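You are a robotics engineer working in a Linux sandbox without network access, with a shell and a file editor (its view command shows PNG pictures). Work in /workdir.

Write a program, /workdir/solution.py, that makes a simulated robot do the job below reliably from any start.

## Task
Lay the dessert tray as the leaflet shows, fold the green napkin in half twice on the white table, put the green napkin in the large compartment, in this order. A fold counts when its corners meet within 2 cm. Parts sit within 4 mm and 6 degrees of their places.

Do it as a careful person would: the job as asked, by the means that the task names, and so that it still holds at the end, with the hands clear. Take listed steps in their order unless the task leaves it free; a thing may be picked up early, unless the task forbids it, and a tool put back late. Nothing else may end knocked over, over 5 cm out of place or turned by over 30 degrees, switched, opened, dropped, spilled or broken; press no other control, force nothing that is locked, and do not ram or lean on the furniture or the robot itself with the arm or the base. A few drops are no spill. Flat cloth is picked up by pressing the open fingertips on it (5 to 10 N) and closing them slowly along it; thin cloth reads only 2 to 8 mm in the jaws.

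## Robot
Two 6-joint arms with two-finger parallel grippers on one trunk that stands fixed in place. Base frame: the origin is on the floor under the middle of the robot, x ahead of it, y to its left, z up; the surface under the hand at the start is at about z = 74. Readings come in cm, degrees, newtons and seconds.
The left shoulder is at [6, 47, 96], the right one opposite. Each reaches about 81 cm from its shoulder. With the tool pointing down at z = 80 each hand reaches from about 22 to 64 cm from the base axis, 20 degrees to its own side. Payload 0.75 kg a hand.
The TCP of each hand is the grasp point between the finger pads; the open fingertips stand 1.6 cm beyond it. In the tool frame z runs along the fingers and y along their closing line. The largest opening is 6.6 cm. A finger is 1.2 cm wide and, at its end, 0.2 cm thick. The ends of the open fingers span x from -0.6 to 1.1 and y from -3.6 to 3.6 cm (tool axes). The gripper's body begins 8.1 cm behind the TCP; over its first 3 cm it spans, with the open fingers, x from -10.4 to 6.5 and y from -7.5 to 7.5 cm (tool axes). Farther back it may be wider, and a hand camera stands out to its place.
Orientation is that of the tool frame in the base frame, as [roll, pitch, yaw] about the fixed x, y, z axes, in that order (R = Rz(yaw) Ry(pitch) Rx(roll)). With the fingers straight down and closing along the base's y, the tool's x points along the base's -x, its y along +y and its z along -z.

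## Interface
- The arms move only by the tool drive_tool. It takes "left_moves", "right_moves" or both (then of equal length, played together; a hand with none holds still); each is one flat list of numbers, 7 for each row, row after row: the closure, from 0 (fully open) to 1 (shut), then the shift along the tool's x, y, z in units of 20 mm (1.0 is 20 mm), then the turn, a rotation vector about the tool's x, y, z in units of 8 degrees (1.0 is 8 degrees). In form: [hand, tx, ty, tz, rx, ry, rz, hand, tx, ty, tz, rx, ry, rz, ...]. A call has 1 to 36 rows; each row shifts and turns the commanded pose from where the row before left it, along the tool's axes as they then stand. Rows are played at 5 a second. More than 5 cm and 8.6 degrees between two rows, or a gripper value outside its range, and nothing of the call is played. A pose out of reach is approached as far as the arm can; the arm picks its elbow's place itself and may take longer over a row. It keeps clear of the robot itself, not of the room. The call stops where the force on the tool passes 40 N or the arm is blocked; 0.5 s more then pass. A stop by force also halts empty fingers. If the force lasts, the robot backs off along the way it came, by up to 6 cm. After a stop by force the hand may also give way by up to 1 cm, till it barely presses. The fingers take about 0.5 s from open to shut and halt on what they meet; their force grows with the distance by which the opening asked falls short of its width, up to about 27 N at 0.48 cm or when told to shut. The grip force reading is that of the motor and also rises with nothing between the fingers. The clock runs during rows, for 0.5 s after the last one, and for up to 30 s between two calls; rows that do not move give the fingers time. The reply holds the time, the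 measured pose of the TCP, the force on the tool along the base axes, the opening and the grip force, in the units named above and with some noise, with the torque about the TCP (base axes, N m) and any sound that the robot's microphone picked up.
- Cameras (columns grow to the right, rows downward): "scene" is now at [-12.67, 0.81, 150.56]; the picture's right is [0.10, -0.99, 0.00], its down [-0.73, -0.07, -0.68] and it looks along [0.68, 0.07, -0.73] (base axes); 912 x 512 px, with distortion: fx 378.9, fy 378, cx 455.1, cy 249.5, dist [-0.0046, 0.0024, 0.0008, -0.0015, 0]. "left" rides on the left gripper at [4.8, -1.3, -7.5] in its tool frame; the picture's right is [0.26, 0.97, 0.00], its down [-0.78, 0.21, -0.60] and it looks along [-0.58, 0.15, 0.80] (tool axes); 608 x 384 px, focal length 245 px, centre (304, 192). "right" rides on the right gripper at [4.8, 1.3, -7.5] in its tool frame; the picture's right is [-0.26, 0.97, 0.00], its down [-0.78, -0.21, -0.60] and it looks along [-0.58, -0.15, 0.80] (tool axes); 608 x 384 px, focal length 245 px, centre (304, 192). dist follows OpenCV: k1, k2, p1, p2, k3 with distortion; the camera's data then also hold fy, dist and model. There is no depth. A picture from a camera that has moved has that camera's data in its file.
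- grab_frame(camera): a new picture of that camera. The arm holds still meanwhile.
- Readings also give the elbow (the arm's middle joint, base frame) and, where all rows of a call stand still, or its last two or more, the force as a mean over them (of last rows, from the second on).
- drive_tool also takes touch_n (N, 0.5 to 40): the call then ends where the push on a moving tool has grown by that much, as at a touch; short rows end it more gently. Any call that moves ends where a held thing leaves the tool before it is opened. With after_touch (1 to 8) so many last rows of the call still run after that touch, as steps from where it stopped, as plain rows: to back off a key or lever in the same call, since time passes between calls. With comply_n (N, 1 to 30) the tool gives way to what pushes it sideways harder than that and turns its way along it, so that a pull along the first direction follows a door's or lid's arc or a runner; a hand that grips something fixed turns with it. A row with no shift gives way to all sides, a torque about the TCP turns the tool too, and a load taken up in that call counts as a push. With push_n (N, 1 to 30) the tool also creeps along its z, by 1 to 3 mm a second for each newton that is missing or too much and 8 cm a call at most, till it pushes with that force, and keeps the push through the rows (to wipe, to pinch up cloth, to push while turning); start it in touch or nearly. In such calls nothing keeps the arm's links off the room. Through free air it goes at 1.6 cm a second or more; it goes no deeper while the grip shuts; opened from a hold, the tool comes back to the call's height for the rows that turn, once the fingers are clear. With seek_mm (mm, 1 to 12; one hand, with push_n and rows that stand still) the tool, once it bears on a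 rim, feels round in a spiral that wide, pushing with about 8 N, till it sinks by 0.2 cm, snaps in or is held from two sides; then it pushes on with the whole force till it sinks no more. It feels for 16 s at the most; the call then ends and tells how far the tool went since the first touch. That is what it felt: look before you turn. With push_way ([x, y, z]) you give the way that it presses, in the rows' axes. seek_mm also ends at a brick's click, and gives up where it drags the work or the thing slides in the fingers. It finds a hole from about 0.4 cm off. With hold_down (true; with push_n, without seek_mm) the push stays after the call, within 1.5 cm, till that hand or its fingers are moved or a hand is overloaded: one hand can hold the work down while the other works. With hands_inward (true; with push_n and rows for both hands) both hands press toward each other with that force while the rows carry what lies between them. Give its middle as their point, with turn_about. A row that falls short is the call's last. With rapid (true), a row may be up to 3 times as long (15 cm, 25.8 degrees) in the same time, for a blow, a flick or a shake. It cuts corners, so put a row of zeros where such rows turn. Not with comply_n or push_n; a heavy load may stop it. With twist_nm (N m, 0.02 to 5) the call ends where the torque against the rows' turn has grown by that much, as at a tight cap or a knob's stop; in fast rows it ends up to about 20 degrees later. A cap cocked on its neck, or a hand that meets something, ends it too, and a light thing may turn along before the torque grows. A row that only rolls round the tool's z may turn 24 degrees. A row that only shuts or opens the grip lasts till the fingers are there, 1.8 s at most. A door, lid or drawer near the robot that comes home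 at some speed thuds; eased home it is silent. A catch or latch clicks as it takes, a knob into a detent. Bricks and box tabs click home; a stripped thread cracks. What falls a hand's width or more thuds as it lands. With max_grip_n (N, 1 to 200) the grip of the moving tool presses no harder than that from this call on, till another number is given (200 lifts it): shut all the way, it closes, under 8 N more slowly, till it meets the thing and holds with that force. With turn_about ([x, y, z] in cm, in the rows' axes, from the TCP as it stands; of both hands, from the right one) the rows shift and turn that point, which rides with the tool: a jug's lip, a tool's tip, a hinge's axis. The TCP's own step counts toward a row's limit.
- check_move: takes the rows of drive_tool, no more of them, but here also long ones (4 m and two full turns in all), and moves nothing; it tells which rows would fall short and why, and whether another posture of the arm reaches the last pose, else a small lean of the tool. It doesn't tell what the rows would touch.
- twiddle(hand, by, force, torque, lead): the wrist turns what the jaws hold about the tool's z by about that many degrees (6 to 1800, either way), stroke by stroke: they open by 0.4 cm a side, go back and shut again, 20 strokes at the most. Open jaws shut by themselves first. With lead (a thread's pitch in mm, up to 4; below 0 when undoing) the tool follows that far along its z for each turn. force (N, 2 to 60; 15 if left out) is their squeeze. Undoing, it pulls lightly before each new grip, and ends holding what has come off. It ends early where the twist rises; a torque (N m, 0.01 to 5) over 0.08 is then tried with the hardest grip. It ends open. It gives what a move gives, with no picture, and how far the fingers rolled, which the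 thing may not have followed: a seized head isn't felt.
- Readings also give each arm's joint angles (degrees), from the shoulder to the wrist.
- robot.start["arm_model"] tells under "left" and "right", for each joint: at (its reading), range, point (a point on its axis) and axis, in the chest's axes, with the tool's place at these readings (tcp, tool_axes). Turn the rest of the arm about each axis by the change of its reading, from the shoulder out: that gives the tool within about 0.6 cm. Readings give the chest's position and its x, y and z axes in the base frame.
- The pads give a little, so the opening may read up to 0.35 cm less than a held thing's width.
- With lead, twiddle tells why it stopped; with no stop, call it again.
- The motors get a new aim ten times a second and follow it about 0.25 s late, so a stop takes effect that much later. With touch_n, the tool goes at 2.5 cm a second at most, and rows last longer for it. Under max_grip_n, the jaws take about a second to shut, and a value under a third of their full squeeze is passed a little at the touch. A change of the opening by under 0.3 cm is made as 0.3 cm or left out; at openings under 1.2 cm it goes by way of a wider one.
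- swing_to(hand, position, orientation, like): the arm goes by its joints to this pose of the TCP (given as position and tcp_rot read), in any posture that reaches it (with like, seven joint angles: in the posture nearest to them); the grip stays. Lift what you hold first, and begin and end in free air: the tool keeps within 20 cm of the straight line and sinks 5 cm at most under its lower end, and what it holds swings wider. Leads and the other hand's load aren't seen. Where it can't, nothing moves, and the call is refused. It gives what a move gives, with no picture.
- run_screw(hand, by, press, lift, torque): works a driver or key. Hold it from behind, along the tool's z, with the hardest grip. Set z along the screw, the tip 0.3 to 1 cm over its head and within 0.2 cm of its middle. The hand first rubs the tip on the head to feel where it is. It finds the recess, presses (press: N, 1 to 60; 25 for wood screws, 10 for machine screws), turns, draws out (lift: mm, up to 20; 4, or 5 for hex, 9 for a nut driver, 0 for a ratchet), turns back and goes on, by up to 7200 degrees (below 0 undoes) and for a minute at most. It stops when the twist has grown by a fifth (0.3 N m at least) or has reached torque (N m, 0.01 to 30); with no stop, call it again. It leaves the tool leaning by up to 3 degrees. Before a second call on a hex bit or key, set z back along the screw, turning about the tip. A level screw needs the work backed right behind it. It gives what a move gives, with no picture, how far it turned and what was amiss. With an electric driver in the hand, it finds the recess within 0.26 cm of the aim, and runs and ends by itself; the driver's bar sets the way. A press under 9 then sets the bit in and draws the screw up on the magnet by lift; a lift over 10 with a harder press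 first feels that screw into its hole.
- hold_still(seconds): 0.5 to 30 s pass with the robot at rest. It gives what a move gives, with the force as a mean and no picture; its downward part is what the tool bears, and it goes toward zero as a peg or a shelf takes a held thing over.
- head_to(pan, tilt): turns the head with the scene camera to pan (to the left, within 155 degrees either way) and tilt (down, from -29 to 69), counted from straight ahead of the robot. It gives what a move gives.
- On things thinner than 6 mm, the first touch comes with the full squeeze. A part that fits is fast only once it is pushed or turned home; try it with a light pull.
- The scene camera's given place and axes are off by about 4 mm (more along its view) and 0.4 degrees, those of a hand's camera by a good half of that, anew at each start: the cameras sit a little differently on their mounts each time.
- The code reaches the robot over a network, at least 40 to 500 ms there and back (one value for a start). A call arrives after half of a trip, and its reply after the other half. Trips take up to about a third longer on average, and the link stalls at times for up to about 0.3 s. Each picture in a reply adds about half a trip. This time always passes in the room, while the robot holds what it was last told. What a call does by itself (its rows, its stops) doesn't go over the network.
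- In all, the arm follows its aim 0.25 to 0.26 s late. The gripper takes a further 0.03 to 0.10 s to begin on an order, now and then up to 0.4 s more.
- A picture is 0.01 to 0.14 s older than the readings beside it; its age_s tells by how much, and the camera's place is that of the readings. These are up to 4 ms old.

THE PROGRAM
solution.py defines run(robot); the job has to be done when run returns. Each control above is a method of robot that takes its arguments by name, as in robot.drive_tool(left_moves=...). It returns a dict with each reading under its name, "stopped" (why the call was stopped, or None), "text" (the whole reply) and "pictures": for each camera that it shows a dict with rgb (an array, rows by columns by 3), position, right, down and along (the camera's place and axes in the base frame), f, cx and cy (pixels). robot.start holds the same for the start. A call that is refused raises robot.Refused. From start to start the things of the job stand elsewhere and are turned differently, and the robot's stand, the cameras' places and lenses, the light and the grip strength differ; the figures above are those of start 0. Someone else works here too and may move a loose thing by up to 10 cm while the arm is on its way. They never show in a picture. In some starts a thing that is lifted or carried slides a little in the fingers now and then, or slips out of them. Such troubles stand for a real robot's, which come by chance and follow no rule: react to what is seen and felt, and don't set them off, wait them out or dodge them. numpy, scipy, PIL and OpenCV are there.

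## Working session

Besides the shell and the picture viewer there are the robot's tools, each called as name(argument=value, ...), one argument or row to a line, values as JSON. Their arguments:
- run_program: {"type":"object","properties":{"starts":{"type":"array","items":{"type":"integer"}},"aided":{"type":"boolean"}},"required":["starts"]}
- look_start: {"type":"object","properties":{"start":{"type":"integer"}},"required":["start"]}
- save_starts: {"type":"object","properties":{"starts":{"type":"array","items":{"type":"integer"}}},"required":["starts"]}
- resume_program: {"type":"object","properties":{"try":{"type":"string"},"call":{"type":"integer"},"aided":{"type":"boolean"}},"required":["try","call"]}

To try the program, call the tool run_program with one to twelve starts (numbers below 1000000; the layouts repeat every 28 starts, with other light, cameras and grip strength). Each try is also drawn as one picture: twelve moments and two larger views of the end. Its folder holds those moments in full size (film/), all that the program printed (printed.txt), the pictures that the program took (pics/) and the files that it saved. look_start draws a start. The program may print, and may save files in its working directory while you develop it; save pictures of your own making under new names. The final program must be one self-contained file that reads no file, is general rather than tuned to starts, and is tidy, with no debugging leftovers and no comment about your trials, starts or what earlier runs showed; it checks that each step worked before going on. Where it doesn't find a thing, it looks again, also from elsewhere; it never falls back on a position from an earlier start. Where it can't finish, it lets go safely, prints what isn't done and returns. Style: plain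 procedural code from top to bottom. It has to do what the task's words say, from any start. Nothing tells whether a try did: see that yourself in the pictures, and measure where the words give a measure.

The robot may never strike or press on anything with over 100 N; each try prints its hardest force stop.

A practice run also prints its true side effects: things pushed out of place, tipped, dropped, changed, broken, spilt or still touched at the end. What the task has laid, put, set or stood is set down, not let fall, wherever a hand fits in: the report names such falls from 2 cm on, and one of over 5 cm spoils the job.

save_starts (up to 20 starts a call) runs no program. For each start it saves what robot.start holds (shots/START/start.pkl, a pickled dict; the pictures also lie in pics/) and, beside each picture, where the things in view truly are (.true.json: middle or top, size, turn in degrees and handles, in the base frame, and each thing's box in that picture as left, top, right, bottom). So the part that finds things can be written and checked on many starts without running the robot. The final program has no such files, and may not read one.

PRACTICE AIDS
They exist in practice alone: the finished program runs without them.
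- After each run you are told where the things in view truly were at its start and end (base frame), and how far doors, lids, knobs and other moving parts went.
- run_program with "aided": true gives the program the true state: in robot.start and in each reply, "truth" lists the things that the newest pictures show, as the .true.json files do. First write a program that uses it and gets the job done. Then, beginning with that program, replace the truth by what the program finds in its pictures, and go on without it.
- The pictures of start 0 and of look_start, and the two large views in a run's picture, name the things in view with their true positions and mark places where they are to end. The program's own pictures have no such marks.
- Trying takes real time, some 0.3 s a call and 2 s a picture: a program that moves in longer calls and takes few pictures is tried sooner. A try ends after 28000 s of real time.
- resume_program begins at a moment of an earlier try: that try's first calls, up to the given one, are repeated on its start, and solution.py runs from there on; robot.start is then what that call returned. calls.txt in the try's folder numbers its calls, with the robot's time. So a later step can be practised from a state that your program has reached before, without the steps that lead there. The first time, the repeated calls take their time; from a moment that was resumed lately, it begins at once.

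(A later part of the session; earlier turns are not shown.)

```bash
cd /workdir/dev; cat p5_cloth.py
```

```text
# ---------------------------------------------------------------- seeing the napkin

SIZE = 33.4                                     # of the napkin
PINCH = 5.4                                     # opening from which cloth is pinched up
MARGIN = 1.0                                    # of cloth round each fingertip
PRESS = 0.4                                     # aiming so far under the table presses with 5 to 10 N
HAND_BODY = hand_points(0)[48:]
ANY_TURN = (0, 15, -15, 30, -30, 45, -45, 180, 150, -150)      # of the left hand from a corner's bisector
ALONG_SIDE = (-45,)                             # the jaws close along the napkin's side edge


def green_map(pic, z=TABLE + 0.2):
    green = from_above(pic, pic["green"] * (pic["fingers"] == 0), z) > 0.12
    return cv2.morphologyEx(np.uint8(green), cv2.MORPH_CLOSE, disc(0.75)) > 0


def cloth_map(pic, z=TABLE + 0.2):
    """The cells of the table that the napkin covers in this picture."""
    labels = ndimage.label(green_map(pic, z))[0]
    return ndimage.binary_fill_holes(labels == 1 + np.bincount(labels.ravel(), minlength=2)[1:].argmax())


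def find_napkin(z=TABLE + 0.2):
    """A scene picture with the empty hands out of the way, and the cells that the napkin covers in it."""
    park(*[hand for hand in SIDE if not holds_cloth(hand)])
    for pan in (0.0, 25.0, -25.0):
        turn_head(pan)
        L.tag='state'
        pic = look("scene")
        L.tag=''
        cloth = cloth_map(pic, z)
        if area(cloth) > 0.02:
            return pic, cloth
    raise Unfinished("the napkin is nowhere to be seen")


def outline(cloth):
    """Points round the cloth, a cell apart."""
    rings = cv2.findContours(np.uint8(cloth), cv2.RETR_EXTERNAL, cv2.CHAIN_APPROX_NONE)[0]
    ring = MAP_ORIGIN + CELL * max(rings, key=len)[:, 0, ::-1]
    ring = ndimage.gaussian_filter1d(ring, 1.2, axis=0, mode="wrap")
    length = np.cumsum(norm(ring - np.roll(ring, 1, 0)))
    return np.stack([np.interp(np.arange(0, length[-1], CELL), length, c, period=length[-1]) for c in ring.T], 1)


def corners_of(ring):
    """The outline's corners: place, way inward, and how far each is from being sharp and square."""
    soft = ndimage.uniform_filter1d(ring, 5, axis=0, mode="wrap")
    a, b = np.roll(soft, 5, 0), np.roll(soft, -5, 0)
    u, v = unit(np.roll(soft, 14, 0) - a), unit(np.roll(soft, -14, 0) - b)
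    angle = np.degrees(np.arctan2(cross(u, v), np.sum(u * v, 1))) * np.sign(-cross(ring, np.roll(ring, -1, 0)).sum()) % 360
    bend = norm(np.roll(ring, 10, 0) + np.roll(ring, -10, 0) - 2 * ring) * (angle < 150)
    found = []
    for k in np.flatnonzero((bend == ndimage.maximum_filter1d(bend, 17, mode="wrap")) & (bend > 1.5)):
        place = a[k] + u[k] * np.clip(cross(b[k] - a[k], v[k]) / cross(u[k], v[k]), -2, 0)
        found.append({"place": place, "inward": unit(u[k] + v[k]), "angle": angle[k], "index": k,
                      "blunt": norm(ring - place).min()})
    return found


def area(cloth):
    """How much of the table the napkin covers, as a share of its own size."""
    return cloth.sum() * (CELL / SIZE) ** 2


def square_of(cloth):
    """The middle, the sides, the heading and the fullness of the smallest rectangle round the cloth."""
    middle, sides, yaw = cv2.minAreaRect(np.float32(MAP_XY[cloth]))
    sides = np.array(sides[::-1] if round(yaw / 90) % 2 else sides)
    return np.array(middle), sides, yaw - 90 * round(yaw / 90), cloth.sum() * CELL ** 2 / np.prod(sides + CELL)


def stripe(pic, cloth, through, way, reach=4.0):
    """The points, from edge to edge, of the napkin's white stripe that runs this way near that place."""
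    F, aside, along = rot_z(way)[:2, :2], np.arange(-reach - 0.75, reach + 0.8, CELL), np.arange(-22, 22, 2 * CELL)
    points = through + np.stack(np.meshgrid(along, aside, indexing="ij"), -1) @ F.T
    pale = np.log(0.06 + sample(pic["rgb"][..., 0], project(pic, np.dstack([points, np.full(points.shape[:2], TABLE + 0.3)]))))
    points = points[:, 3:-3]
    score = np.clip(pale[:, 3:-3] - np.maximum(pale[:, :-6], pale[:, 6:]), 0, 0.4) * on_map(cloth, points)
    jump = 0.03 * (np.arange(score.shape[1])[:, None] - np.arange(score.shape[1])) ** 2
    for k in range(1, len(score)):
        score[k] += (score[k - 1] - jump).max(1)
    path = [score[-1].argmax()]
    for row in score[-2::-1]:
        path.append((row - jump[path[-1]]).argmax())
    line = ndimage.zoom(ndimage.gaussian_filter1d(points[np.arange(len(path)), path[::-1]], 1.5, axis=0), (4, 1), order=1)
    return line[on_map(cloth, line)]


# ---------------------------------------------------------------- handling cloth

def fingertips(hand):
    p, R = tcp(hand)
    return p + R @ TIPS


def holds_cloth(*hands):
    return all(S["closure"][hand] == 1 and width(hand) > 0.05 for hand in hands)


def hand_pose(hand, place, yaw, level_tips=False, opening=0.0):
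    """The cost and the pose of the most upright hand whose fingertips are at that place."""
    options = []
    for lean in (0, 10, -10, 20, -20, 30, -30, 40, 48, 56):
        R = tool_axes(yaw, lean, None if level_tips else bearing(hand, place))
        p = place - R @ TIPS + 0.47 * abs(R[2, 0]) * UP
        body, spare = p + hand_points(opening)[12:] @ R.T, ease(hand, p, R)
        blocked = spare < 0 or (body[:, 2] < on_map(S["relief"], body)).any()
        options.append(((lean / 30) ** 2 + 4 * np.exp(-spare / 10) + 1000 * blocked, (p, R)))
    return min(options, key=lambda option: option[0])


def plan_pinch(hand, cloth, corner, turns):
    """The cost, spot and yaw of the pinch nearest to a corner that has both fingertips well on the cloth."""
    depth = CELL * ndimage.distance_transform_edt(cloth)
    spots = MAP_XY[(norm(MAP_XY - corner["place"]) < 9) & (depth > MARGIN)]
    plans = [(1000, None, None)]
    for turn in turns:
        yaw = heading(corner["inward"]) + SIDE[hand] * turn
        tip = PINCH / 2 * rot_z(yaw)[:2, 1]
        good = spots[np.minimum(on_map(depth, spots + tip), on_map(depth, spots - tip)) > MARGIN]
        if len(good):
            spot = good[norm(good - corner["place"]).argmin()]
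            cost = hand_pose(hand, at(spot, TABLE), yaw, True, OPENING)[0]
            plans.append((cost + norm(spot - corner["place"]) / 2 + min(abs(turn) / 45, 2), spot, yaw))
    return min(plans, key=lambda plan: plan[0])


def hover(poses, cloth, opening=PINCH):
    """Bring the open hands over their poses; returns their pictures, or None if the napkin lies otherwise now."""
    for hand in poses:
        S["closure"][hand] = 1 - opening / OPENING
    travel({hand: within_reach(hand, p + 4.5 * UP - R[:, 2], R) for hand, (p, R) in poses.items()}, alone=False)
    L.tag='above'
    pics = {hand: look(hand) for hand in poses}
    L.tag=''
    for hand, pic in pics.items():
        tips = poses[hand][0] + poses[hand][1] @ TIPS
        shown = (from_above(pic, pic["fingers"], tips[2], 1) == 0) & (norm(MAP_XY - tips[:2]) < 12)
        differ = (green_map(pic, tips[2] + 0.2) != cloth) & shown
        note("differ", CELL * ndimage.distance_transform_edt(differ).max())
        if cv2.erode(np.uint8(differ), disc(2.75)).any():
            return None
    return pics


def press_on(poses, depth=PRESS, exact=False):
    """Press the fingertips on the cloth."""
    move({hand: [(p + (1.2 if exact else 0.8) * UP, R)] for hand, (p, R) in poses.items()}, step=1.2, rest=1)
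    for hand, (p, R) in poses.items() if exact else []:
        settle(hand, p + 0.7 * UP, -UP, within=0.1, press=1.4)
    free = {hand: S["reply"][hand + "_force"][2] for hand in poses}
    move({hand: [(p - depth * UP, R)] for hand, (p, R) in poses.items()}, step=0.5, rest=1)
    for _ in range(2):
        light = [hand for hand in poses if S["reply"][hand + "_force"][2] - free[hand] < 5]
        if light:
            drive({hand: [np.r_[S["closure"][hand], -0.2 * UP @ poses[hand][1], 0, 0, 0]] for hand in light})
    [note("press", hand, "lean", int(np.degrees(np.arcsin(-R[2, 0]))), "f", S["reply"][hand + "_force"][2] - free[hand], (fingertips(hand) - p - R @ TIPS) @ rot_z(heading(-R[:, 0]))) for hand, (p, R) in poses.items()]


def lift(hands, height):
    move({hand: [(tcp(hand)[0] + height * UP, tcp(hand)[1])] for hand in hands}, step=1.2)


def pinch(poses):
    """Press the open fingertips on the cloth and close them along it; tells whether it is held."""
    press_on(poses)
    if set_jaws(poses, 0, 4):
        set_jaws(poses, 0)
    lift(poses, 2.4)
    return holds_cloth(*poses)


def take_corners(cloth, corners, turns):
    """Pinch up a corner with each of these hands; tells whether they are held."""
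    poses = {}
    for hand, corner in corners.items():
        cost, spot, yaw = plan_pinch(hand, cloth, corner, turns)
        if cost >= 1000:
            return False
        S["twist"][hand] = wrap(yaw - heading(corner["inward"]))
        poses[hand] = hand_pose(hand, at(spot, TABLE), yaw, True, OPENING)[1]
    return bool(hover(poses, cloth)) and pinch(poses)


def hands_apart():
    return norm(fingertips("left") - fingertips("right"))


def let_go(*hands):
    """Lower what these hands hold to the table, open them and lift them clear."""
    high = [hand for hand in hands if holds_cloth(hand) and fingertips(hand)[2] > TABLE + 4]
    if high:
        guide([{hand: (at(np.maximum(fingertips(hand)[:2], [S["edge"] + 16, S["lane"] + 8]), z), heading(-tcp(hand)[1][:, 0]))
                for hand in high} for z in (fingertips(high[0])[2], TABLE + 3.5)])
    set_jaws(hands, PINCH, 3)
    move({hand: [within_reach(hand, tcp(hand)[0] + 5 * UP - 2 * tcp(hand)[1][:, 2], tcp(hand)[1])] for hand in hands}, step=1.5)


def guide(stops, step=2.0, rest=1):
    """Take the fingertips through places; each stop gives a hand's place and yaw. Tells whether the cloth is kept."""
    routes = {hand: [hand_pose(hand, *stop[hand])[1] for stop in stops] for hand in stops[0]}
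    move({hand: way(hand, *route[0]) + route[1:] for hand, route in routes.items()}, step, rest)
    return holds_cloth(*routes)


def find_room():
    """Note the y at which the right hand can work clear of the tray, and how far out both hands can go."""
    S["relief"] = cv2.dilate(relief(without=NAPKIN), disc(1.5))
    rows = (MAP_XY[:, 0, 0] > S["edge"] + 2) & (MAP_XY[:, 0, 0] < S["edge"] + 30)
    taken = (S["relief"][rows] > TABLE).any(0) & (MAP_XY[0, :, 1] < 0)
    S["lane"] = max(MAP_XY[0, taken, 1].max(initial=-99) + 6.5, -6.0)
    S["far"] = min(60, 45.5 + before_leaflet(np.linspace([50, -10], [50, 30])).min())


def trail():
    """Let the napkin hang from the left hand, then draw it out along the table, so that a corner trails."""
    start, out = np.array([S["edge"] + 7, S["lane"] + 2]), rot_z(68)[:2, 0]
    yaw = -100 + S["twist"]["left"]
    return (guide([{"left": (at(fingertips("left"), TABLE + 16), heading(-tcp("left")[1][:, 0]))}], 3.5, 0)
            and guide([{"left": (at(start + 6 * out, TABLE + 42), yaw)}], 3.5, 3)
            and guide([{"left": (at(start + far * out, TABLE + z), yaw)} for far, z in ((0, 39), (17, 22), (35, 3), (38, 1))], 2.5))


def abreast(x, z, span):
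    """A stop with both hands side by side, z above the table."""
    return {hand: (np.array([x, S["lane"] + span * (hand == "left"), TABLE + z]), -45 * SIDE[hand] + S["twist"][hand])
            for hand in SIDE}


def hang_and_lay(span, outward=True, release=True):
    """Lift the napkin with both hands, hold it taut and lay it down, away from the robot or toward it.

    Laid outward, the edge that hung free comes nearest. Laid inward, the pinched-up edge falls open as well.
    """
    lifted = {hand: (at(fingertips(hand), TABLE + 16), heading(-tcp(hand)[1][:, 0])) for hand in SIDE}
    if outward:
        first, last = S["edge"] + 1, min(S["edge"] + 31, S["far"] - 2)
    else:
        first, last = min(S["edge"] + 38, S["far"] + 2), S["edge"] + 5.5
    ok = guide([lifted], 3.0, 0) and guide([abreast(first + (last - first) / 15, 33, span)], 3.0, 3)
    path = [(0, 29), (0.05, 26.3), (0.23, 25), (0.43, 22), (0.65, 16), (0.87, 8), (1, 1.5)]
    ok = ok and guide([abreast(first + share * (last - first), z, span) for share, z in path], 2.5)
    if ok and release:
        set_jaws(SIDE, PINCH, 2)
        guide([abreast(last + (2 if outward else -1), 6, span)], 1.5, 0)
    return ok


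def middle_stripe(pic, cloth):
    """The stripe across the middle of the napkin, if that lies flat enough to be folded along it."""
    middle, sides, yaw, fullness = square_of(cloth)
    note("FLAT", middle, sides, yaw, fullness)
    if sides[0] < 27 or sides[1] < 31.5 or fullness < 0.85 or abs(yaw) > 20:
        return None
    F = rot_z(yaw)[:2, :2]
    lines = [stripe(pic, cloth, middle + (sides[0] / 2 - k * SIZE / 4) * F[:, 0], 90 + yaw, 2.75) for k in (3, 2, 1)]
    if min(len(line) for line in lines) < 200:
        return None
    chord, spacing = lines[1][-1] - lines[1][0], np.diff([line[[14, -15]] @ F[:, 0] for line in lines], axis=0)
    note("STRIPE", norm(chord), np.ptp(cross(lines[1], unit(chord))), heading(chord), spacing.ravel())
    straight = norm(chord) > 31.2 and np.ptp(cross(lines[1], unit(chord))) < 1.2
    return lines[1] if straight and abs(spacing - 8).max() < 1.6 else None


def fetch(cloth):
    """Bring the napkin to the middle of the table with the hand that reaches it better."""
    depth = CELL * ndimage.distance_transform_edt(cloth)
    spots = [at(spot, TABLE + TRAY_FLOOR * on_tray(at(spot, 0))) for spot in MAP_XY[depth > min(3.5, 0.7 * depth.max())]]
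    plans = [(*hand_pose(hand, spot, bearing(hand, spot), True, OPENING), hand)
             for hand in SIDE for spot in spots[::1 + len(spots) // 40]]
    cost, pose, hand = min(plans, key=lambda plan: plan[0])
    if cost >= 1000:
        raise Unfinished("the napkin is out of reach")
    if hover({hand: pose}, cloth) and pinch({hand: pose}):
        there = np.array([S["edge"] + 16, 14.0 - 4 * SIDE[hand]])
        guide([{hand: (at(place, TABLE + z), bearing(hand, place))}
               for place, z in ((fingertips(hand), 14), (at(pose[0], 0) * [0.9, 1, 1], 38), (there, 38), (there, 4))], 3.0)
    let_go(hand)


def take_next_corner(cloth, corners):
    """With the napkin held, take a further corner and lay the napkin down by both; tells whether that went well.

    The right hand takes the corner farthest from the left one; then the left hand changes to a corner next to that.
    """
    both = holds_cloth(*SIDE)
    hand, other, turns = ("left", "right", ALONG_SIDE) if both else ("right", "left", ANY_TURN)
    costs = []
    for corner in corners:
        far = norm(corner["place"] - fingertips(other)[:2])
        costs.append((abs(far - 28) if both else -far) / 2 + abs(corner["angle"] - 90) / 10 + 2 * corner["blunt"]
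                     + plan_pinch(hand, cloth, corner, turns)[0] / 2)
    if min(costs, default=100) >= 100 or area(cloth) > 0.52:
        return False
    if both:
        let_go(hand)
    return (take_corners(cloth, {hand: corners[np.argmin(costs)]}, turns)
            and hang_and_lay(min(hands_apart() + 2, 30 if both else 39), release=both))


def spread_out():
    """Open the napkin out; returns the cells that it covers and its middle stripe."""
    passes = [(0.58, False)]                    # still to be tried: how much of the napkin must show, and the way
    for _ in range(40):
        held = [hand for hand in SIDE if holds_cloth(hand)]
        pic, cloth = find_napkin()
        ring = outline(cloth)
        corners = [corner for corner in corners_of(ring)
                   if all(norm(corner["place"] - fingertips(hand)[:2]) > 12 for hand in held)]
        note("STATE", S["reply"]["t"], held, area(cloth), [(c['place'].round().tolist(), int(c['angle'])) for c in corners])
        if held:
            if not take_next_corner(cloth, corners):
                let_go(*SIDE)
            continue
        line = middle_stripe(pic, cloth)
        if line is not None:
            return cloth, line
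        near = {hand: {"place": ring[(ring @ [1, -SIDE[hand]]).argmin()], "inward": unit(np.array([1, -SIDE[hand]]))}
                for hand in SIDE}
        if (passes and area(cloth) > passes[0][0] and 24 < norm(near["left"]["place"] - near["right"]["place"]) < 36
                and all(plan_pinch(hand, cloth, near[hand], ALONG_SIDE)[0] < 100 for hand in SIDE)):
            outward = passes.pop(0)[1]
            if not (take_corners(cloth, near, ALONG_SIDE) and hang_and_lay(np.clip(hands_apart() + 2, 26, 30.3), outward)):
                let_go(*SIDE)
            continue
        passes = [(0.5, False), (0.68, True), (0.65, False)]
        tips = corners + [{"place": p, "inward": unit(ring.mean(0) - p)} for p in ring[::20]]
        costs = [plan_pinch("left", cloth, tip, ANY_TURN)[0] - norm(tip["place"] - ring.mean(0)) for tip in tips]
        if min(costs) > 100:
            fetch(cloth)
        elif not (take_corners(cloth, {"left": tips[np.argmin(costs)]}, ANY_TURN) and trail()):
            let_go("left")
    raise Unfinished("the napkin could not be spread out")
```

```bash
cd /workdir/dev; cat p4_lay.py
```

```text
# ---------------------------------------------------------------- room for the hands

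def disc(radius):
    return cv2.getStructuringElement(cv2.MORPH_ELLIPSE, (2 * int(round(radius / CELL)) + 1,) * 2)


def on_map(layer, points):
    cells = np.clip(np.round((points[..., :2] - MAP_ORIGIN) / CELL), 0, np.array(MAP_XY.shape[:2]) - 1).astype(int)
    return layer[cells[..., 0], cells[..., 1]]


def spine(name, pose):
    """The points round which a part's radius sweeps its footprint."""
    return pose[0] + np.outer(np.arange(-5, 6) if name == SPOON else [0], pose[1][:, 0])


def relief(without=None):
    """A map of how high things stand."""
    local = in_tray(np.dstack([MAP_XY, MAP_XY[..., 0]]))[..., :2]
    inside = (TRAY_HALF - abs(local)).min(-1)
    top = np.where((inside > 0.9) & (abs(local[..., 1] + 3.8) > 0.4), TRAY_FLOOR, 2.0) * (inside > 0)
    for name, pose in S["parts"].items():
        for point in spine(name, pose) if name != without else []:
            covered = norm(MAP_XY - point[:2]) < PARTS[name]["radius"]
            top[covered] = np.maximum(top[covered], point[2] + PARTS[name]["height"] - TABLE)
            if name == GLASS:
                top[norm(MAP_XY - point[:2]) < 2.55] -= 1.05
    if without != NAPKIN:
        top = np.maximum(top, np.minimum(1.5 * CELL * ndimage.distance_transform_edt(S["napkin"]), 6))
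    local = (MAP_XY - S["leaflet"][:2]) @ rot_z(S["leaflet"][2])[:2, :2]
    top = np.maximum(top, np.clip(1.9 * (local[..., 0] + 1.5), 0, 27) * (abs(local[..., 1]) < 22))
    return np.float32(TABLE + np.where(MAP_XY[..., 0] < 19, 10, top))


def hand_points(opening):
    """Points on the fingers, the camera and the gripper's body (tool frame); the fingertips come first."""
    points = []
    for back in (0, 1, 2, 3, 4.5, 6, 8):
        thick, broad = min(0.2 + 0.43 * back, 2.3), min(0.5 + 0.28 * back, 2.4)
        points += [(0.25 + x, s * (opening / 2 + y), TIP - back)
                   for x in (-broad, 0, broad) for y in (0, thick) for s in (-1, 1)]
    points += [(x, y, -7.2) for x in (3.5, 6.5) for y in (-3, 0, 3)]
    points += [(x, y, -8.1) for x in (-3, 0, 3) for y in np.linspace(-7.5, 7.5, 7)]
    points += [(x, y, z) for x in (-10.4, -7, 4) for y in (-3, 0, 3) for z in (-8.1, -12, -16)]
    return np.array(points)


def within_reach(hand, p, R):
    """The pose, drawn back as far as the arm's length and the leaflet demand."""
    for _ in range(40):
        body = p + hand_points(OPENING) @ R.T
        if inverse(hand, p, R)[2] < 42:
            p = p - 0.5 * unit(at(p - 20 * R[:, 2] - shoulder(hand), 0))
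        elif (before_leaflet(body) + 0.5 * np.minimum(body[:, 2] - TABLE, 30)).min() < 2.5:
            p = p - [0.5, 0, 0]
        else:
            break
    return p, R


def travel(goals, over=TABLE + 12, alone=True):
    """Take empty hands to their poses above all that stands on the table; the other hand makes way."""
    park(*[hand for hand in SIDE if alone and hand not in goals])
    routes = {}
    for hand, (p, R) in goals.items():
        p0, R0 = tcp(hand)
        height = over if norm(p - p0) > 2 or norm(turn_of(R0.T @ R)) > 10 else 0
        routes[hand] = [within_reach(hand, at(q, max(q[2], height)), Q) if height else (q, Q)
                        for q, Q in [(p0, R0)] + way(hand, p, R)] + [(p, R)]
    for _ in range(3):
        if not move(routes, step=3.5, rest=1) or all(norm(tcp(hand)[0] - goals[hand][0]) < 1.5 for hand in goals):
            return
        routes = {hand: way(hand, *routes[hand][-2]) + routes[hand][-1:] for hand in routes}
    raise Unfinished("an arm is blocked")


# ---------------------------------------------------------------- looking round

def napkin_mask(pic):
    mask = ndimage.binary_closing((pic["green"] > 0.1) & (pic["fingers"] == 0), iterations=3)
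    labels, count = ndimage.label(mask)
    if count == 0:
        return mask
    return ndimage.binary_fill_holes(labels == 1 + np.bincount(labels.ravel())[1:].argmax())


def turn_head(pan):
    if S.get("pan") != pan:
        S["pan"], S["reply"] = pan, S["robot"].head_to(pan=pan, tilt=50)


def overview(pan=0.0):
    """A scene picture with both hands out of the way."""
    park(*SIDE)
    turn_head(pan)
    return look("scene")


def move_tray(tray):
    """Note the tray's new place, to which what stands on it has gone along."""
    for name, (p, R) in S["parts"].items():
        if on_tray(p):
            S["parts"][name] = from_tray(in_tray(p), tray), rot_z(tray[2] - S["tray"][2]) @ R
    S["tray"] = tray


def take_stock(names, pan=0.0):
    """Find the tray, the napkin and these parts anew with the scene camera; returns the parts that were seen."""
    pic = overview(pan)
    tray, leaflet = find_tray(pic), find_leaflet(pic)
    if tray is not None and norm(from_tray(TRAY_POINTS, tray) - from_tray(TRAY_POINTS)).max() > 1:
        move_tray(tray)
    if leaflet is not None:
        S["leaflet"] = leaflet
    S["napkin"] = from_above(pic, napkin_mask(pic), TABLE + 0.5) > 0.5
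    found = find_parts(pic, names)
    S["parts"].update(found)
    S["spout seen"] = False
    return found


def viewpoint(hand, target, R, distance):
    """The TCP's place from which the hand's camera sees the target just above the fingertips."""
    return target - R @ (S["mount"][hand][0] + distance * np.array([-0.4, 0.11 * SIDE[hand], 0.91]))


def survey():
    """Find the tray, calibrate the robot on views of it, and find the other things."""
    for pan in (0.0, -15.0, -30.0, 15.0):
        pics = [overview(pan)]
        S["tray"], S["leaflet"] = find_tray(pics[0]), find_leaflet(pics[0])
        if S["tray"] is not None and S["leaflet"] is not None:
            break
    else:
        raise Unfinished("the tray or the leaflet is nowhere to be seen")
    middle = from_tray([0, -6, 1])
    views, out = [], bearing("right", middle)
    for roll, lean, distance in ((140, 0, 26), (70, 15, 26), (0, 0, 30), (0, 25, 28), (-70, 0, 26), (-140, 20, 26)):
        turns = [tool_axes(out + roll, lean + more, out) for more in (0, 15, 30)]
        views.append(("right", [(viewpoint("right", middle, R, distance), R) for R in turns]))
    for place, lean, roll in (((45, 30, 100), 30, 0), ((36, 3, 92), 0, 0), ((42, -3, 92), 35, 0),
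                              ((40, -2, 96), 35, 50), ((32, -8, 96), 35, -50), ((32, -8, 96), 40, -110)):
        toward = heading(middle - place)
        views.append(("left", [(np.array(place, float), tool_axes(toward + roll, lean, toward))]))
    for hand, poses in views:
        for p, R in [pose for pose in poses if ease(hand, *pose) > 2][:1]:
            travel({hand: within_reach(hand, p, R)})
            pics.append(look(hand))
    calibrate(pics)
    S["napkin"] = from_above(pics[0], napkin_mask(pics[0]), TABLE + 0.5) > 0.5


# ---------------------------------------------------------------- choosing grasps

TURNS = np.arange(0, 360, 15)                   # of the hand about the upright, counted from the part's heading
LEANS = (-40, -30, -20, -10, 0, 10, 20, 30, 40, 45, 50, 55, 60)
ROLLS = (0, -8, 8, -16, 16, -24, 24)            # of the spoon about its handle, to reach farther
MARGINS = ((0.0, 1000), (0.5, 6), (1.0, 2), (2.0, 0.7))     # what it costs to pass a thing closer than that


def rolled(pose, roll):
    """The pose tipped onto the edge of the spoon's handle."""
    edge = np.array([0, -0.5 * np.sign(roll), 0])
    return pose[0] + pose[1] @ (edge - rot_x(roll) @ edge), pose[1] @ rot_x(roll)


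def grasp_pose(name, pose, lean, turn):
    R = pose[1] @ tool_axes(turn, lean)
    return pose[0] + pose[1] @ PARTS[name]["hold"] - R @ [0.3, 0, TIP - PARTS[name]["bite"]], R


def jaw_gap(name, in_place):
    """How far the jaws open round the part; among its neighbours on the tray there is less room."""
    return min(PARTS[name]["wide"] + (0.8 if in_place else 1.8), OPENING)


def grasp_costs(name, pose, reliefs, in_place=False):
    """How awkward each grasp of the part is, by hand, lean, turn and roll; 1000 and more cannot be done."""
    points = hand_points(jaw_gap(name, in_place))
    back = TIP - points[:, 2]
    costs = np.full((2, len(LEANS), len(TURNS), len(ROLLS) if name == SPOON else 1), 1000.0)
    for i, j, r in np.ndindex(costs.shape[1:]):
        lean, turn = LEANS[i], TURNS[j]
        if name == SPOON and turn % 180:
            continue
        p, R = grasp_pose(name, rolled(pose, ROLLS[r]), lean, turn)
        body = p + points @ R.T
        cost = (lean / 25) ** 2 + 0.5 * (lean < 0) + (ROLLS[r] / 6) ** 2
        cost += in_place * (lean / (17 if lean > 0 and name not in (MACARON, SPOON) else 23)) ** 4
        cost += sum(price for (margin, price), top in zip(MARGINS, reliefs)
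                    if (body[:, 2] + 0.3 - (margin + 0.6) * np.minimum(back / 8, 1) < on_map(top, body)).any())
        if name == JUG and abs(lean) < 40:
            cost += np.interp(abs(wrap(turn)), (0, 30, 45, 60, 120, 135, 180), (0, 0.2, 1, 1000, 1000, 4, 3))
        for k, hand in enumerate(SIDE):
            spare = ease(hand, p, R) if norm(p - shoulder(hand)) < 82 else -1
            if spare > 0:
                costs[k, i, j, r] = cost + 4 * np.exp(-spare / 10)
    return costs


def free_spots(name):
    """Places on the table with room for the part, and a map of how much room there is."""
    room = CELL * ndimage.distance_transform_edt((relief(without=name) == TABLE) & (MAP_XY[..., 0] > S["edge"] + 1))
    spots = [at(spot, TABLE) for spot in MAP_XY[48:150:16, 200:380:16].reshape(-1, 2)
             if on_map(room, spot) > (7 if name == SPOON else PARTS[name]["radius"] + 2)]
    return sorted(spots, key=lambda spot: norm(spot[:2] - [32, -4])), room


def plan_move(name, target):
    """The hand, the grasp and where to set the part down: at the target, or where it can be taken better."""
    top, pose = relief(without=name), S["parts"][name]
    reliefs = [cv2.dilate(top, disc(margin)) for margin, _ in MARGINS]
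    in_place = norm(pose[0] - target[0]) < 1.5

    def pair(take, put, goal):
        """The cheapest way from one of the grasps take to one of the grasps put, with the same hand and lean."""
        costs = take.min(3)[..., None] + put.min(3)[..., None, :]
        if name in (JUG, SPOON):
            costs = costs + 1000 * (1 - np.eye(len(TURNS)))
        k, i, j, end = np.unravel_index(costs.argmin(), costs.shape)
        goal = rolled((goal[0], goal[1] @ rot_z(TURNS[end] - TURNS[j])), ROLLS[put[k, i, end].argmin()])
        return costs.min(), list(SIDE)[k], (LEANS[i], TURNS[j], ROLLS[take[k, i, j].argmin()]), goal

    take, put = grasp_costs(name, pose, reliefs, in_place), grasp_costs(name, target, reliefs, True)
    best = pair(take, put, target)
    spots, room = free_spots(name)
    for spot in [spot for spot in spots if norm(spot - pose[0]) > 2][:12] if best[0] > 5 else []:
        there = grasp_costs(name, standing(spot - at(PARTS[name]["hold"], 0)), reliefs)
        for shift, yaw in enumerate(TURNS if name in (JUG, SPOON) else [0]):
            stop, costs = standing(spot - at(rot_z(yaw) @ PARTS[name]["hold"], 0), yaw), np.roll(there, -shift, 2)
            (first, *plan), second = pair(take, costs, stop), pair(costs, put, target)[0]
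            if first + second + 5 < best[0] and on_map(room, spine(name, stop)).min() > 2.5:
                best = (first + second + 5, *plan)
    note("cost", best[0])
    if best[0] >= 1000:
        raise Unfinished(f"no hand can bring the {name} to its place")
    return best[1:]


# ---------------------------------------------------------------- laying the tray

# Where the part is aimed (tool frame), try after try, till it sinks into its ring.
NUDGES = [(0, 0), (0.12, 0), (-0.12, 0), (0, 0.12), (0, -0.12)]


def look_by_tray(hand):
    """A hand's picture whose viewpoint is taken from the tray in it; None if the tray is not where it was."""
    pic = look(hand)
    hidden = pic["fingers"].copy()
    for name, pose in S["parts"].items():
        wall = turned((PARTS[name]["radius"] + 0.1, 0), (PARTS[name]["radius"] + 0.1, PARTS[name]["height"]))
        pixels = project(pic, (spine(name, pose)[:, None] + wall @ pose[1].T).reshape(-1, 3))
        pixels = pixels[pixels[:, 0] > -1e4]
        if len(pixels):
            cv2.fillConvexPoly(hidden, cv2.convexHull(np.int32(pixels)), 1.0)
    tray, (place, axes), matches = fit_tray({**pic, "fingers": hidden}, S["tray"], (10, 6, 4, 3), (0.1, 0.25))
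    expected = np.sum(sample(hidden, project(pic, from_tray(TRAY_POINTS[TRAY_KINDS > 0])), 1) == 0)
    place = (place - at(tray, TABLE)) @ rot_z(tray[2])
    note("matches", len(matches[0]), int(expected), from_tray(place) - pic["eye"][0])
    if len(matches[0]) < max(10, 0.4 * expected):
        return None
    if norm(from_tray(place) - pic["eye"][0]) > 0.35:
        move_tray(tray)
    pic["eye"] = from_tray(place), rot_z(S["tray"][2] - tray[2]) @ axes
    return pic


def tool_in(pic):
    """The tool's pose according to the picture's viewpoint."""
    offset, turn = mount(pic["camera"], S["error"][pic["camera"]])
    R = pic["eye"][1] @ turn.T
    return pic["eye"][0] - R @ offset, R


def turn_by_spout(pic, pose):
    """The jug's pose with the heading that the picture shows, if it shows it."""
    turned_pose = find_spout(pic, pose)
    if turned_pose is None:
        return pose
    S["spout seen"] = True
    return fit_part([pic], JUG, turned_pose, [0.2, 0.2, 0, 0, 0, 10], (0.3, 0.15))[0]


def locate(pic, name):
    """Measure a standing part in a hand's picture, searching for it if it has gone; tells whether it is seen."""
    p, R = S["parts"][name]
    pose, fit = max((fit_part([pic], name, (at(p, level(name, p)), R), on_table(name), (1.0, 0.5, 0.3, 0.15)[first:])
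                     for first in (0, 1, 2)), key=lambda result: result[1])
    if fit < 0.5:
        for found in find_parts(pic, [name]).values():
            found, better = fit_part([pic], name, found, on_table(name))
            if better > max(fit + 0.1, 0.5):
                pose, fit, S["spout seen"] = found, better, False
    note("locate", name, pose[0] - S["parts"][name][0], fit)
    if fit >= 0.35:
        S["parts"][name] = turn_by_spout(pic, pose) if name == JUG else pose
    return fit >= 0.35


def grip(hand, squeeze):
    set_jaws([hand], 0, max_grip_n=squeeze)
    drive({hand: [[1, 0, 0, 0, 0, 0, 0]] * 2})


def withdraw(hand, distance=8.0):
    p, R = tcp(hand)
    move({hand: [(p + 1.2 * UP - 0.6 * R[:, 2], R), within_reach(hand, p + UP - distance * R[:, 2], R)]},
         step=1.5, rest=1)


def pick(name, hand, lean, turn, roll):
    """Take the part with this grasp; tells whether it is held."""
    part, planned = PARTS[name], S["parts"][name]
    p, R = grasp_pose(name, rolled(planned, roll), lean, turn)
    travel({hand: within_reach(hand, p - 9 * R[:, 2], R)})
    set_jaws([hand], jaw_gap(name, on_tray(p)))
    for back in (part["height"] - part["hold"][2] + part["bite"] + 1.2, 0.8, None):
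        if not locate(look(hand), name):
            S["lost"] = True
        now = S["parts"][name]
        if S.get("lost") or norm(now[0] - planned[0]) > 1.2 or norm(turn_of(now[1].T @ planned[1])) > 12:
            withdraw(hand, 9 - (p - tcp(hand)[0]) @ R[:, 2])
            return False
        p, R = grasp_pose(name, rolled(now, roll), lean, turn)
        if back:
            move({hand: [(p - back * R[:, 2], R)]}, step=1.0, rest=1)
        settle(hand, p - (back if back and back > 1 else 0) * R[:, 2], within=0.12)
    note("grasp off", (tcp(hand)[0] - p) @ R)
    grip(hand, part["squeeze"])
    note("width", width(hand))
    if abs(width(hand) - part["wide"] + 0.15) > 0.55:
        set_jaws([hand], jaw_gap(name, on_tray(p)))
        withdraw(hand)
        return False
    (p, R), now = tcp(hand), rolled(now, roll)
    held = R.T @ (now[0] - p), tool_axes(turn, lean).T if name == SPOON else R.T @ now[1]
    S["held"] = held[0] - [0, (held[0] + held[1] @ part["hold"])[1], 0], held[1]
    return True


def holds(hand, name):
    return width(hand) > 0.55 * PARTS[name]["wide"]


def watch_held(hand, name, by_tray):
    """Measure how the part sits in the fingers; returns the tool's pose as the picture gives it, or None."""
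    p, R = tcp(hand)
    S["parts"][name] = p + R @ S["held"][0], R @ S["held"][1]
    pic = look_by_tray(hand) if by_tray else look(hand)
    if pic is None:
        return None
    p, R = tool_in(pic)
    if name == LID:                             # it has the jug's colour
        pic["fingers"] = np.maximum(pic["fingers"], cv2.dilate(silhouette(pic, JUG, S["parts"][JUG]), np.ones((5, 5))))
    pose, fit = fit_part([pic], name, (p + R @ S["held"][0], R @ S["held"][1]),
                         [0.3, 0.2, 0.1, 0, 1.0, 0], (0.8, 0.4, 0.2, 0.12), R)
    if name == JUG:
        pose = turn_by_spout(pic, pose)
    note("held", R.T @ (pose[0] - p) - S["held"][0], turn_of(R.T @ pose[1] @ S["held"][1].T), fit)
    if fit > 0.3:
        S["held"] = R.T @ (pose[0] - p), R.T @ pose[1]
    return p, R


def carrying_pose(goal, above):
    """The tool's pose that holds the part so far above the goal."""
    R = goal[1] @ S["held"][1].T
    return goal[0] + above * UP - R @ S["held"][0], R


def carry(hand, name, goal):
    """Bring the held part over its goal, no higher than what stands in the way demands."""
    top, (p0, R0) = cv2.dilate(relief(without=name), disc(1.5)), tcp(hand)
    foot = spine(name, S["held"])[:, None] + turned((0, 0), (PARTS[name]["radius"], 0))[::3] @ S["held"][1].T
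    points = np.vstack([hand_points(width(hand)), foot.reshape(-1, 3)])
    p1, R1 = carrying_pose(goal, 2.2)
    routes = []
    for detour in (0, -5, 5, -10, 10):
        aside = detour * unit(np.cross(p1 - p0, UP))
        route = [(p + aside * np.sin(np.pi * k / 24), R) for k, (p, R) in enumerate([(p0, R0)] + way(hand, p1, R1, 24))]
        heights = np.array([(on_map(top, p + points @ R.T) - points @ R[2]).max() + 1.6 for p, R in route])
        heights[[0, -1]] = np.maximum(heights[[0, -1]], [p0[2] + 1.6, p1[2]])
        heights = np.minimum(ndimage.maximum_filter1d(heights, 7), TABLE + 18)
        route = [(at(p, z), R) for (p, R), z in zip(route, heights)]
        if detour == 0 or min(ease(hand, *pose) for pose in route) > 0:
            routes.append((heights.mean() + 0.1 * abs(detour), [within_reach(hand, *pose) for pose in route[::2]]))
    route = min(routes, key=lambda route: route[0])[1]
    for leg in (route[:1], route[1:7], route[7:], [(p1, R1)]):
        if holds(hand, name):
            move({hand: leg}, step=2.0 if len(leg) > 1 else 1.0, rest=1)


def lower(hand, name, goal, nudge):
    """Let the held part down on the goal, steered by the hand's camera; tells whether it got all the way down."""
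    for above in (1.5, 0.8, -0.05):
        seen = holds(hand, name) and watch_held(hand, name, on_tray(goal[0]))
        if not seen and (above > 1 or not holds(hand, name)):
            S["lost"] = True
            return False
        p0, R0 = tcp(hand)
        p, R = seen or (p0, R0)
        aim = p0 + R0 @ R.T @ (goal[0] - p) + R0 @ at(nudge, 0), R0 @ R.T @ goal[1]
        note("put", p + R @ S["held"][0] - goal[0], turn_of(R @ S["held"][1] @ goal[1].T))
        if above > 1:
            follow({hand: [carrying_pose(aim, above)]}, rest=1, spread=4)
        elif above > 0:
            settle(hand, aim[0] + above * UP, -UP, S["held"][0], within=0.07, press=1.4)
        else:
            short = settle(hand, aim[0] + above * UP, -UP, S["held"][0], within=0.12)
    note("down", short)
    return short < 0.3


def put(name, hand, goal):
    """Set the held part down at the goal or, if it will not sink in there, on the table; tells which."""
    carry(hand, name, goal)
    for nudge in NUDGES:
        there = lower(hand, name, goal, nudge) or not on_tray(goal[0])
        if there or S.get("lost"):
            break
        move({hand: [(tcp(hand)[0] + 2.2 * UP, tcp(hand)[1])]}, step=1.0, rest=1)
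    if not there and holds(hand, name):
        spots = [standing(spot, heading(goal[1][:, 0]) + bearing(hand, spot) - bearing(hand, goal[0]))
                 for spot in free_spots(name)[0][:12]]
        goal = max(spots, key=lambda spot: ease(hand, *carrying_pose(spot, 0)))
        note("ASIDE")
        carry(hand, name, goal)
        lower(hand, name, goal, NUDGES[0])
    if not holds(hand, name):
        note("DROPPED")
        S["lost"] = True
    S["parts"][name], S["held"] = standing(goal[0], heading(goal[1][:, 0])), None
    set_jaws([hand], jaw_gap(name, on_tray(goal[0])))
    withdraw(hand)
    return there and not S.get("lost")


def place_of(name):
    """The pose that the leaflet gives the part, on the tray or on the part under it."""
    part = PARTS[name]
    foot = from_tray(part["place"]) if part["on"] == TRAY else S["parts"][part["on"]][0]
    if name == CHERRY:                          # the glass has some play in its ring
        foot = (foot + from_tray(PARTS[GLASS]["place"])) / 2
    return standing(at(foot, level(name, foot)), S["tray"][2])


def side_view(hands, name, away_from):
    """A hand and its pose from which its camera sees the part aslant, unhidden and from another side."""
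    target, top = S["parts"][name][0] + PARTS[name]["height"] * UP, cv2.dilate(relief(without=name), disc(1.5))
    views = []
    for hand, yaw, lean in itertools.product(hands, TURNS, (0, 15, 30)):
        R, ray = tool_axes(yaw, lean), tool_axes(yaw, 42)[:, 2]
        p = target - 21 * ray - R @ (S["mount"][hand][0] * [1, 0, 1])
        p[2] = max(p[2], TABLE + 11)
        sight, body = np.linspace(target - 7 * ray, target - 20 * ray, 14), p + hand_points(OPENING) @ R.T
        if ease(hand, p, R) > 0 and (body[:, 2] > on_map(top, body)).all():
            hidden = (sight[:, 2] - 2 < on_map(top, sight)).any()
            cost = 100 * hidden + abs(abs(wrap(yaw - away_from)) - 90) + 200 / (ease(hand, p, R) + 5)
            views.append((cost, hand, (p, R)))
    return min(views, key=lambda view: view[0])[1:] if views else (hands[0], tcp(hands[0]))


def sits_right(name, hand, leeway=1.0):
    """Look from two sides whether the part that the hand has just left sits level in its place."""
    set_jaws([hand], OPENING)
    first = look_by_tray(hand)
    if first is None or not locate(first, name):
        S["lost"] = True
        return False
    travel({hand: side_view([hand], name, heading(-tcp(hand)[1][:, 0]))[1]})
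    pics = [pic for pic in (first, look_by_tray(hand)) if pic]
    (p, R), fit = fit_part(pics, name, S["parts"][name], [0.5, 0.5, 0.4, 0 if name == SPOON else 8, 8, 5 * (name in (JUG, SPOON))],
                           (0.6, 0.3, 0.2, 0.15), S["parts"][name][1])
    foot, axes = place_of(name)
    top = np.multiply(PARTS[name]["hold"], UP)
    off, tilt = p + R @ top - top - foot, np.degrees(np.arccos(min(R[2, 2], 1)))
    yaw = heading(R[:, 0])
    S["parts"][name] = standing(foot + at(off, 0), yaw)
    note("sits", name, off, "tilt", tilt, "yaw", wrap(yaw - S["tray"][2]), "fit", fit, len(pics))
    return (norm(off[:2]) < leeway * (0.24 if name == CHERRY else 0.28)
            and (name in (CHERRY, SPOON) or off[2] < leeway * 0.35 and tilt < leeway * 6.5)
            and (name not in (JUG, SPOON) or abs(wrap(yaw - S["tray"][2])) < leeway * 3.5))


def lay(name, waiting):
    """Bring one part to its place, by way of a free spot on the table if one grasp cannot do it."""
    allowance, S["spout seen"] = np.zeros(3), False
    for attempt in range(12):
        if S.pop("lost", False) or name not in S["parts"]:
            take_stock(waiting)
        if name not in S["parts"]:
            continue
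        if name == JUG and not S["spout seen"]:
            hand, pose = side_view(list(SIDE), JUG, 90 + 50 * attempt)
            set_jaws([hand], OPENING)
            travel({hand: pose})
            S["lost"] = not locate(look(hand), JUG)
            continue
        foot, axes = place_of(name)
        hand, grasp, goal = plan_move(name, (foot + allowance, axes))
        note("PLAN", name, hand, np.array(grasp), goal[0])
        if pick(name, hand, *grasp) and put(name, hand, goal) and on_tray(goal[0]):
            if sits_right(name, hand):
                return
            if name in (CHERRY, MACARON, SPOON):    # nothing centres these, so aim off against the error seen
                allowance = np.clip(allowance + 0.6 * (place_of(name)[0] - S["parts"][name][0]), -0.3, 0.3)
    raise Unfinished(f"the {name} is not in its place")


def still_sits(name):
    """Tells whether a part that was laid earlier is still in its place."""
    for side in (0, 60):
        travel({"right": side_view(["right"], name, side)[1]})
        if sits_right(name, "right", 1.6):
            return True
        if S.pop("lost", False):
            take_stock([name])
    return False


# ---------------------------------------------------------------- sliding the tray

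HANDLES = np.array([(0, -18.1, 0.9), (0, 18.1, 0.9), (10.9, 3, 0.9), (-10.9, 3, 0.9)])      # on the rim
GYRATION = 11.5                                 # the tray's weight rests about this far from its middle


def tray_pose(middle, yaw):
    """The tray's place and heading when the middle of its large compartment is there."""
    return np.r_[middle[:2] - (rot_z(yaw) @ COMPARTMENT)[:2], yaw]


def drawn(handle, goal):
    """The places that the tray passes while this point of its rim, about which it is free to turn, goes to the goal."""
    start, turn = from_tray(COMPARTMENT), wrap(goal[2] - S["tray"][2])
    trays = [S["tray"]]
    for t in np.linspace(0, 1, 41)[1:]:
        place = from_tray(handle, tray_pose(start + t * (from_tray(COMPARTMENT, goal) - start), S["tray"][2] + t * turn))
        lever = rot_z(trays[-1][2]) @ handle
        yaw = trays[-1][2] + np.degrees(cross(lever, place - from_tray(handle, trays[-1])) / (lever @ lever + GYRATION ** 2))
        trays.append(at(place - rot_z(yaw) @ handle, yaw))
    return trays[::4]


def plan_slide(goal):
    """The right hand's poses along the stroke that brings the tray nearest to the goal."""
    top, plans = cv2.dilate(relief(without=NAPKIN), disc(0.5)), []
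    for handle in HANDLES:
        trays = drawn(handle, goal)
        miss = norm(from_tray(HANDLES, trays[-1]) - from_tray(HANDLES, goal)).mean()
        for side, lean in itertools.product((0, 180), (0, 15, -15, 30, -30, 42)):
            axes = [tool_axes(tray[2] + side + 90 * (handle[0] != 0), lean) for tray in trays]
            poses = [(from_tray(handle, tray) - R @ TIPS + 0.47 * abs(R[2, 0]) * UP, R) for tray, R in zip(trays, axes)]
            spare, body = min(ease("right", *pose) for pose in poses), poses[0][0] + hand_points(2.8)[24:] @ axes[0].T
            blocked = spare < 0 or (body[:, 2] < on_map(top, body)).any()
            plans.append((miss + (lean / 30) ** 2 + 2 * np.exp(-spare / 10) + 1000 * blocked, poses))
    cost, poses = min(plans, key=lambda plan: plan[0])
    note("stroke", cost, in_tray(poses[0][0]))
    if cost >= 1000:
        raise Unfinished("the tray cannot be taken by its rim")
    return poses


def slide_tray(goal, within=2.0, degrees=10):
    """Take the tray by its rim and slide it along the table till it is that near to the goal."""
    for _ in range(7):
        note("TRAY", S["tray"], "goal", goal)
        if norm(goal[:2] - S["tray"][:2]) < within and abs(wrap(goal[2] - S["tray"][2])) < degrees:
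            return
        (p, R), *route = plan_slide(goal)
        before = from_tray(HANDLES)
        travel({"right": within_reach("right", p + 7 * UP, R)})
        set_jaws(["right"], 2.8)
        if look_by_tray("right") is not None and norm(from_tray(HANDLES) - before).max() < 0.8:
            move({"right": [(p + 1.2 * UP, R)]}, step=1.0, rest=1)
            if settle("right", p, -UP, within=0.2) < 0.45:
                grip("right", 25)
            if 0.2 < width("right") < 2:
                move({"right": route}, step=0.6, rest=1)
            set_jaws(["right"], 2.8, max_grip_n=200)
            withdraw("right")
        take_stock([])
    raise Unfinished("the tray could not be slid to where it is needed")


def tray_for_laying():
    """Where the tray has to be, and can be, for an upright hand to reach all its places."""
    out = max(np.array([(1, 0, 0), (-1, 0, 0), (0, 1, 0), (0, -1, 0)]), key=lambda out: out @ in_tray(shoulder("right")))
    others = np.vstack([spine(name, pose) for name, pose in S["parts"].items()] + [UP])
    places = np.array([np.add(part["place"], part["hold"]) for part in PARTS.values() if part["on"] == TRAY])
    for pull in range(13):
        farthest = norm((from_tray(places + pull * out) - shoulder("right"))[:, :2]).max()
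        ahead = abs(in_tray(others) - (pull + 3) * out)[:, :2] < TRAY_HALF + 1.5
        if farthest < (57 if pull else 61) or ahead.all(1).any():
            break
    return at(from_tray(pull * out), S["tray"][2])


def tray_for_napkin(home):
    """The place nearest to its own where the tray has its large compartment open to the left and in reach."""
    (x, y, _), yaw = from_tray(COMPARTMENT, home), home[2]
    if abs(wrap(yaw)) > 135:
        yaw = -92.0
    elif abs(wrap(yaw, 90)) > 20:
        yaw -= wrap(yaw, 90)
    near = max(49, S["edge"] + 25) if wrap(yaw) < -45 else 45
    far = min(58, 40 + before_leaflet(np.linspace([50, -22], [50, 0])).min())
    return tray_pose(np.array([np.clip(x, near, max(near, far)), min(y, -29.0)]), yaw)
```

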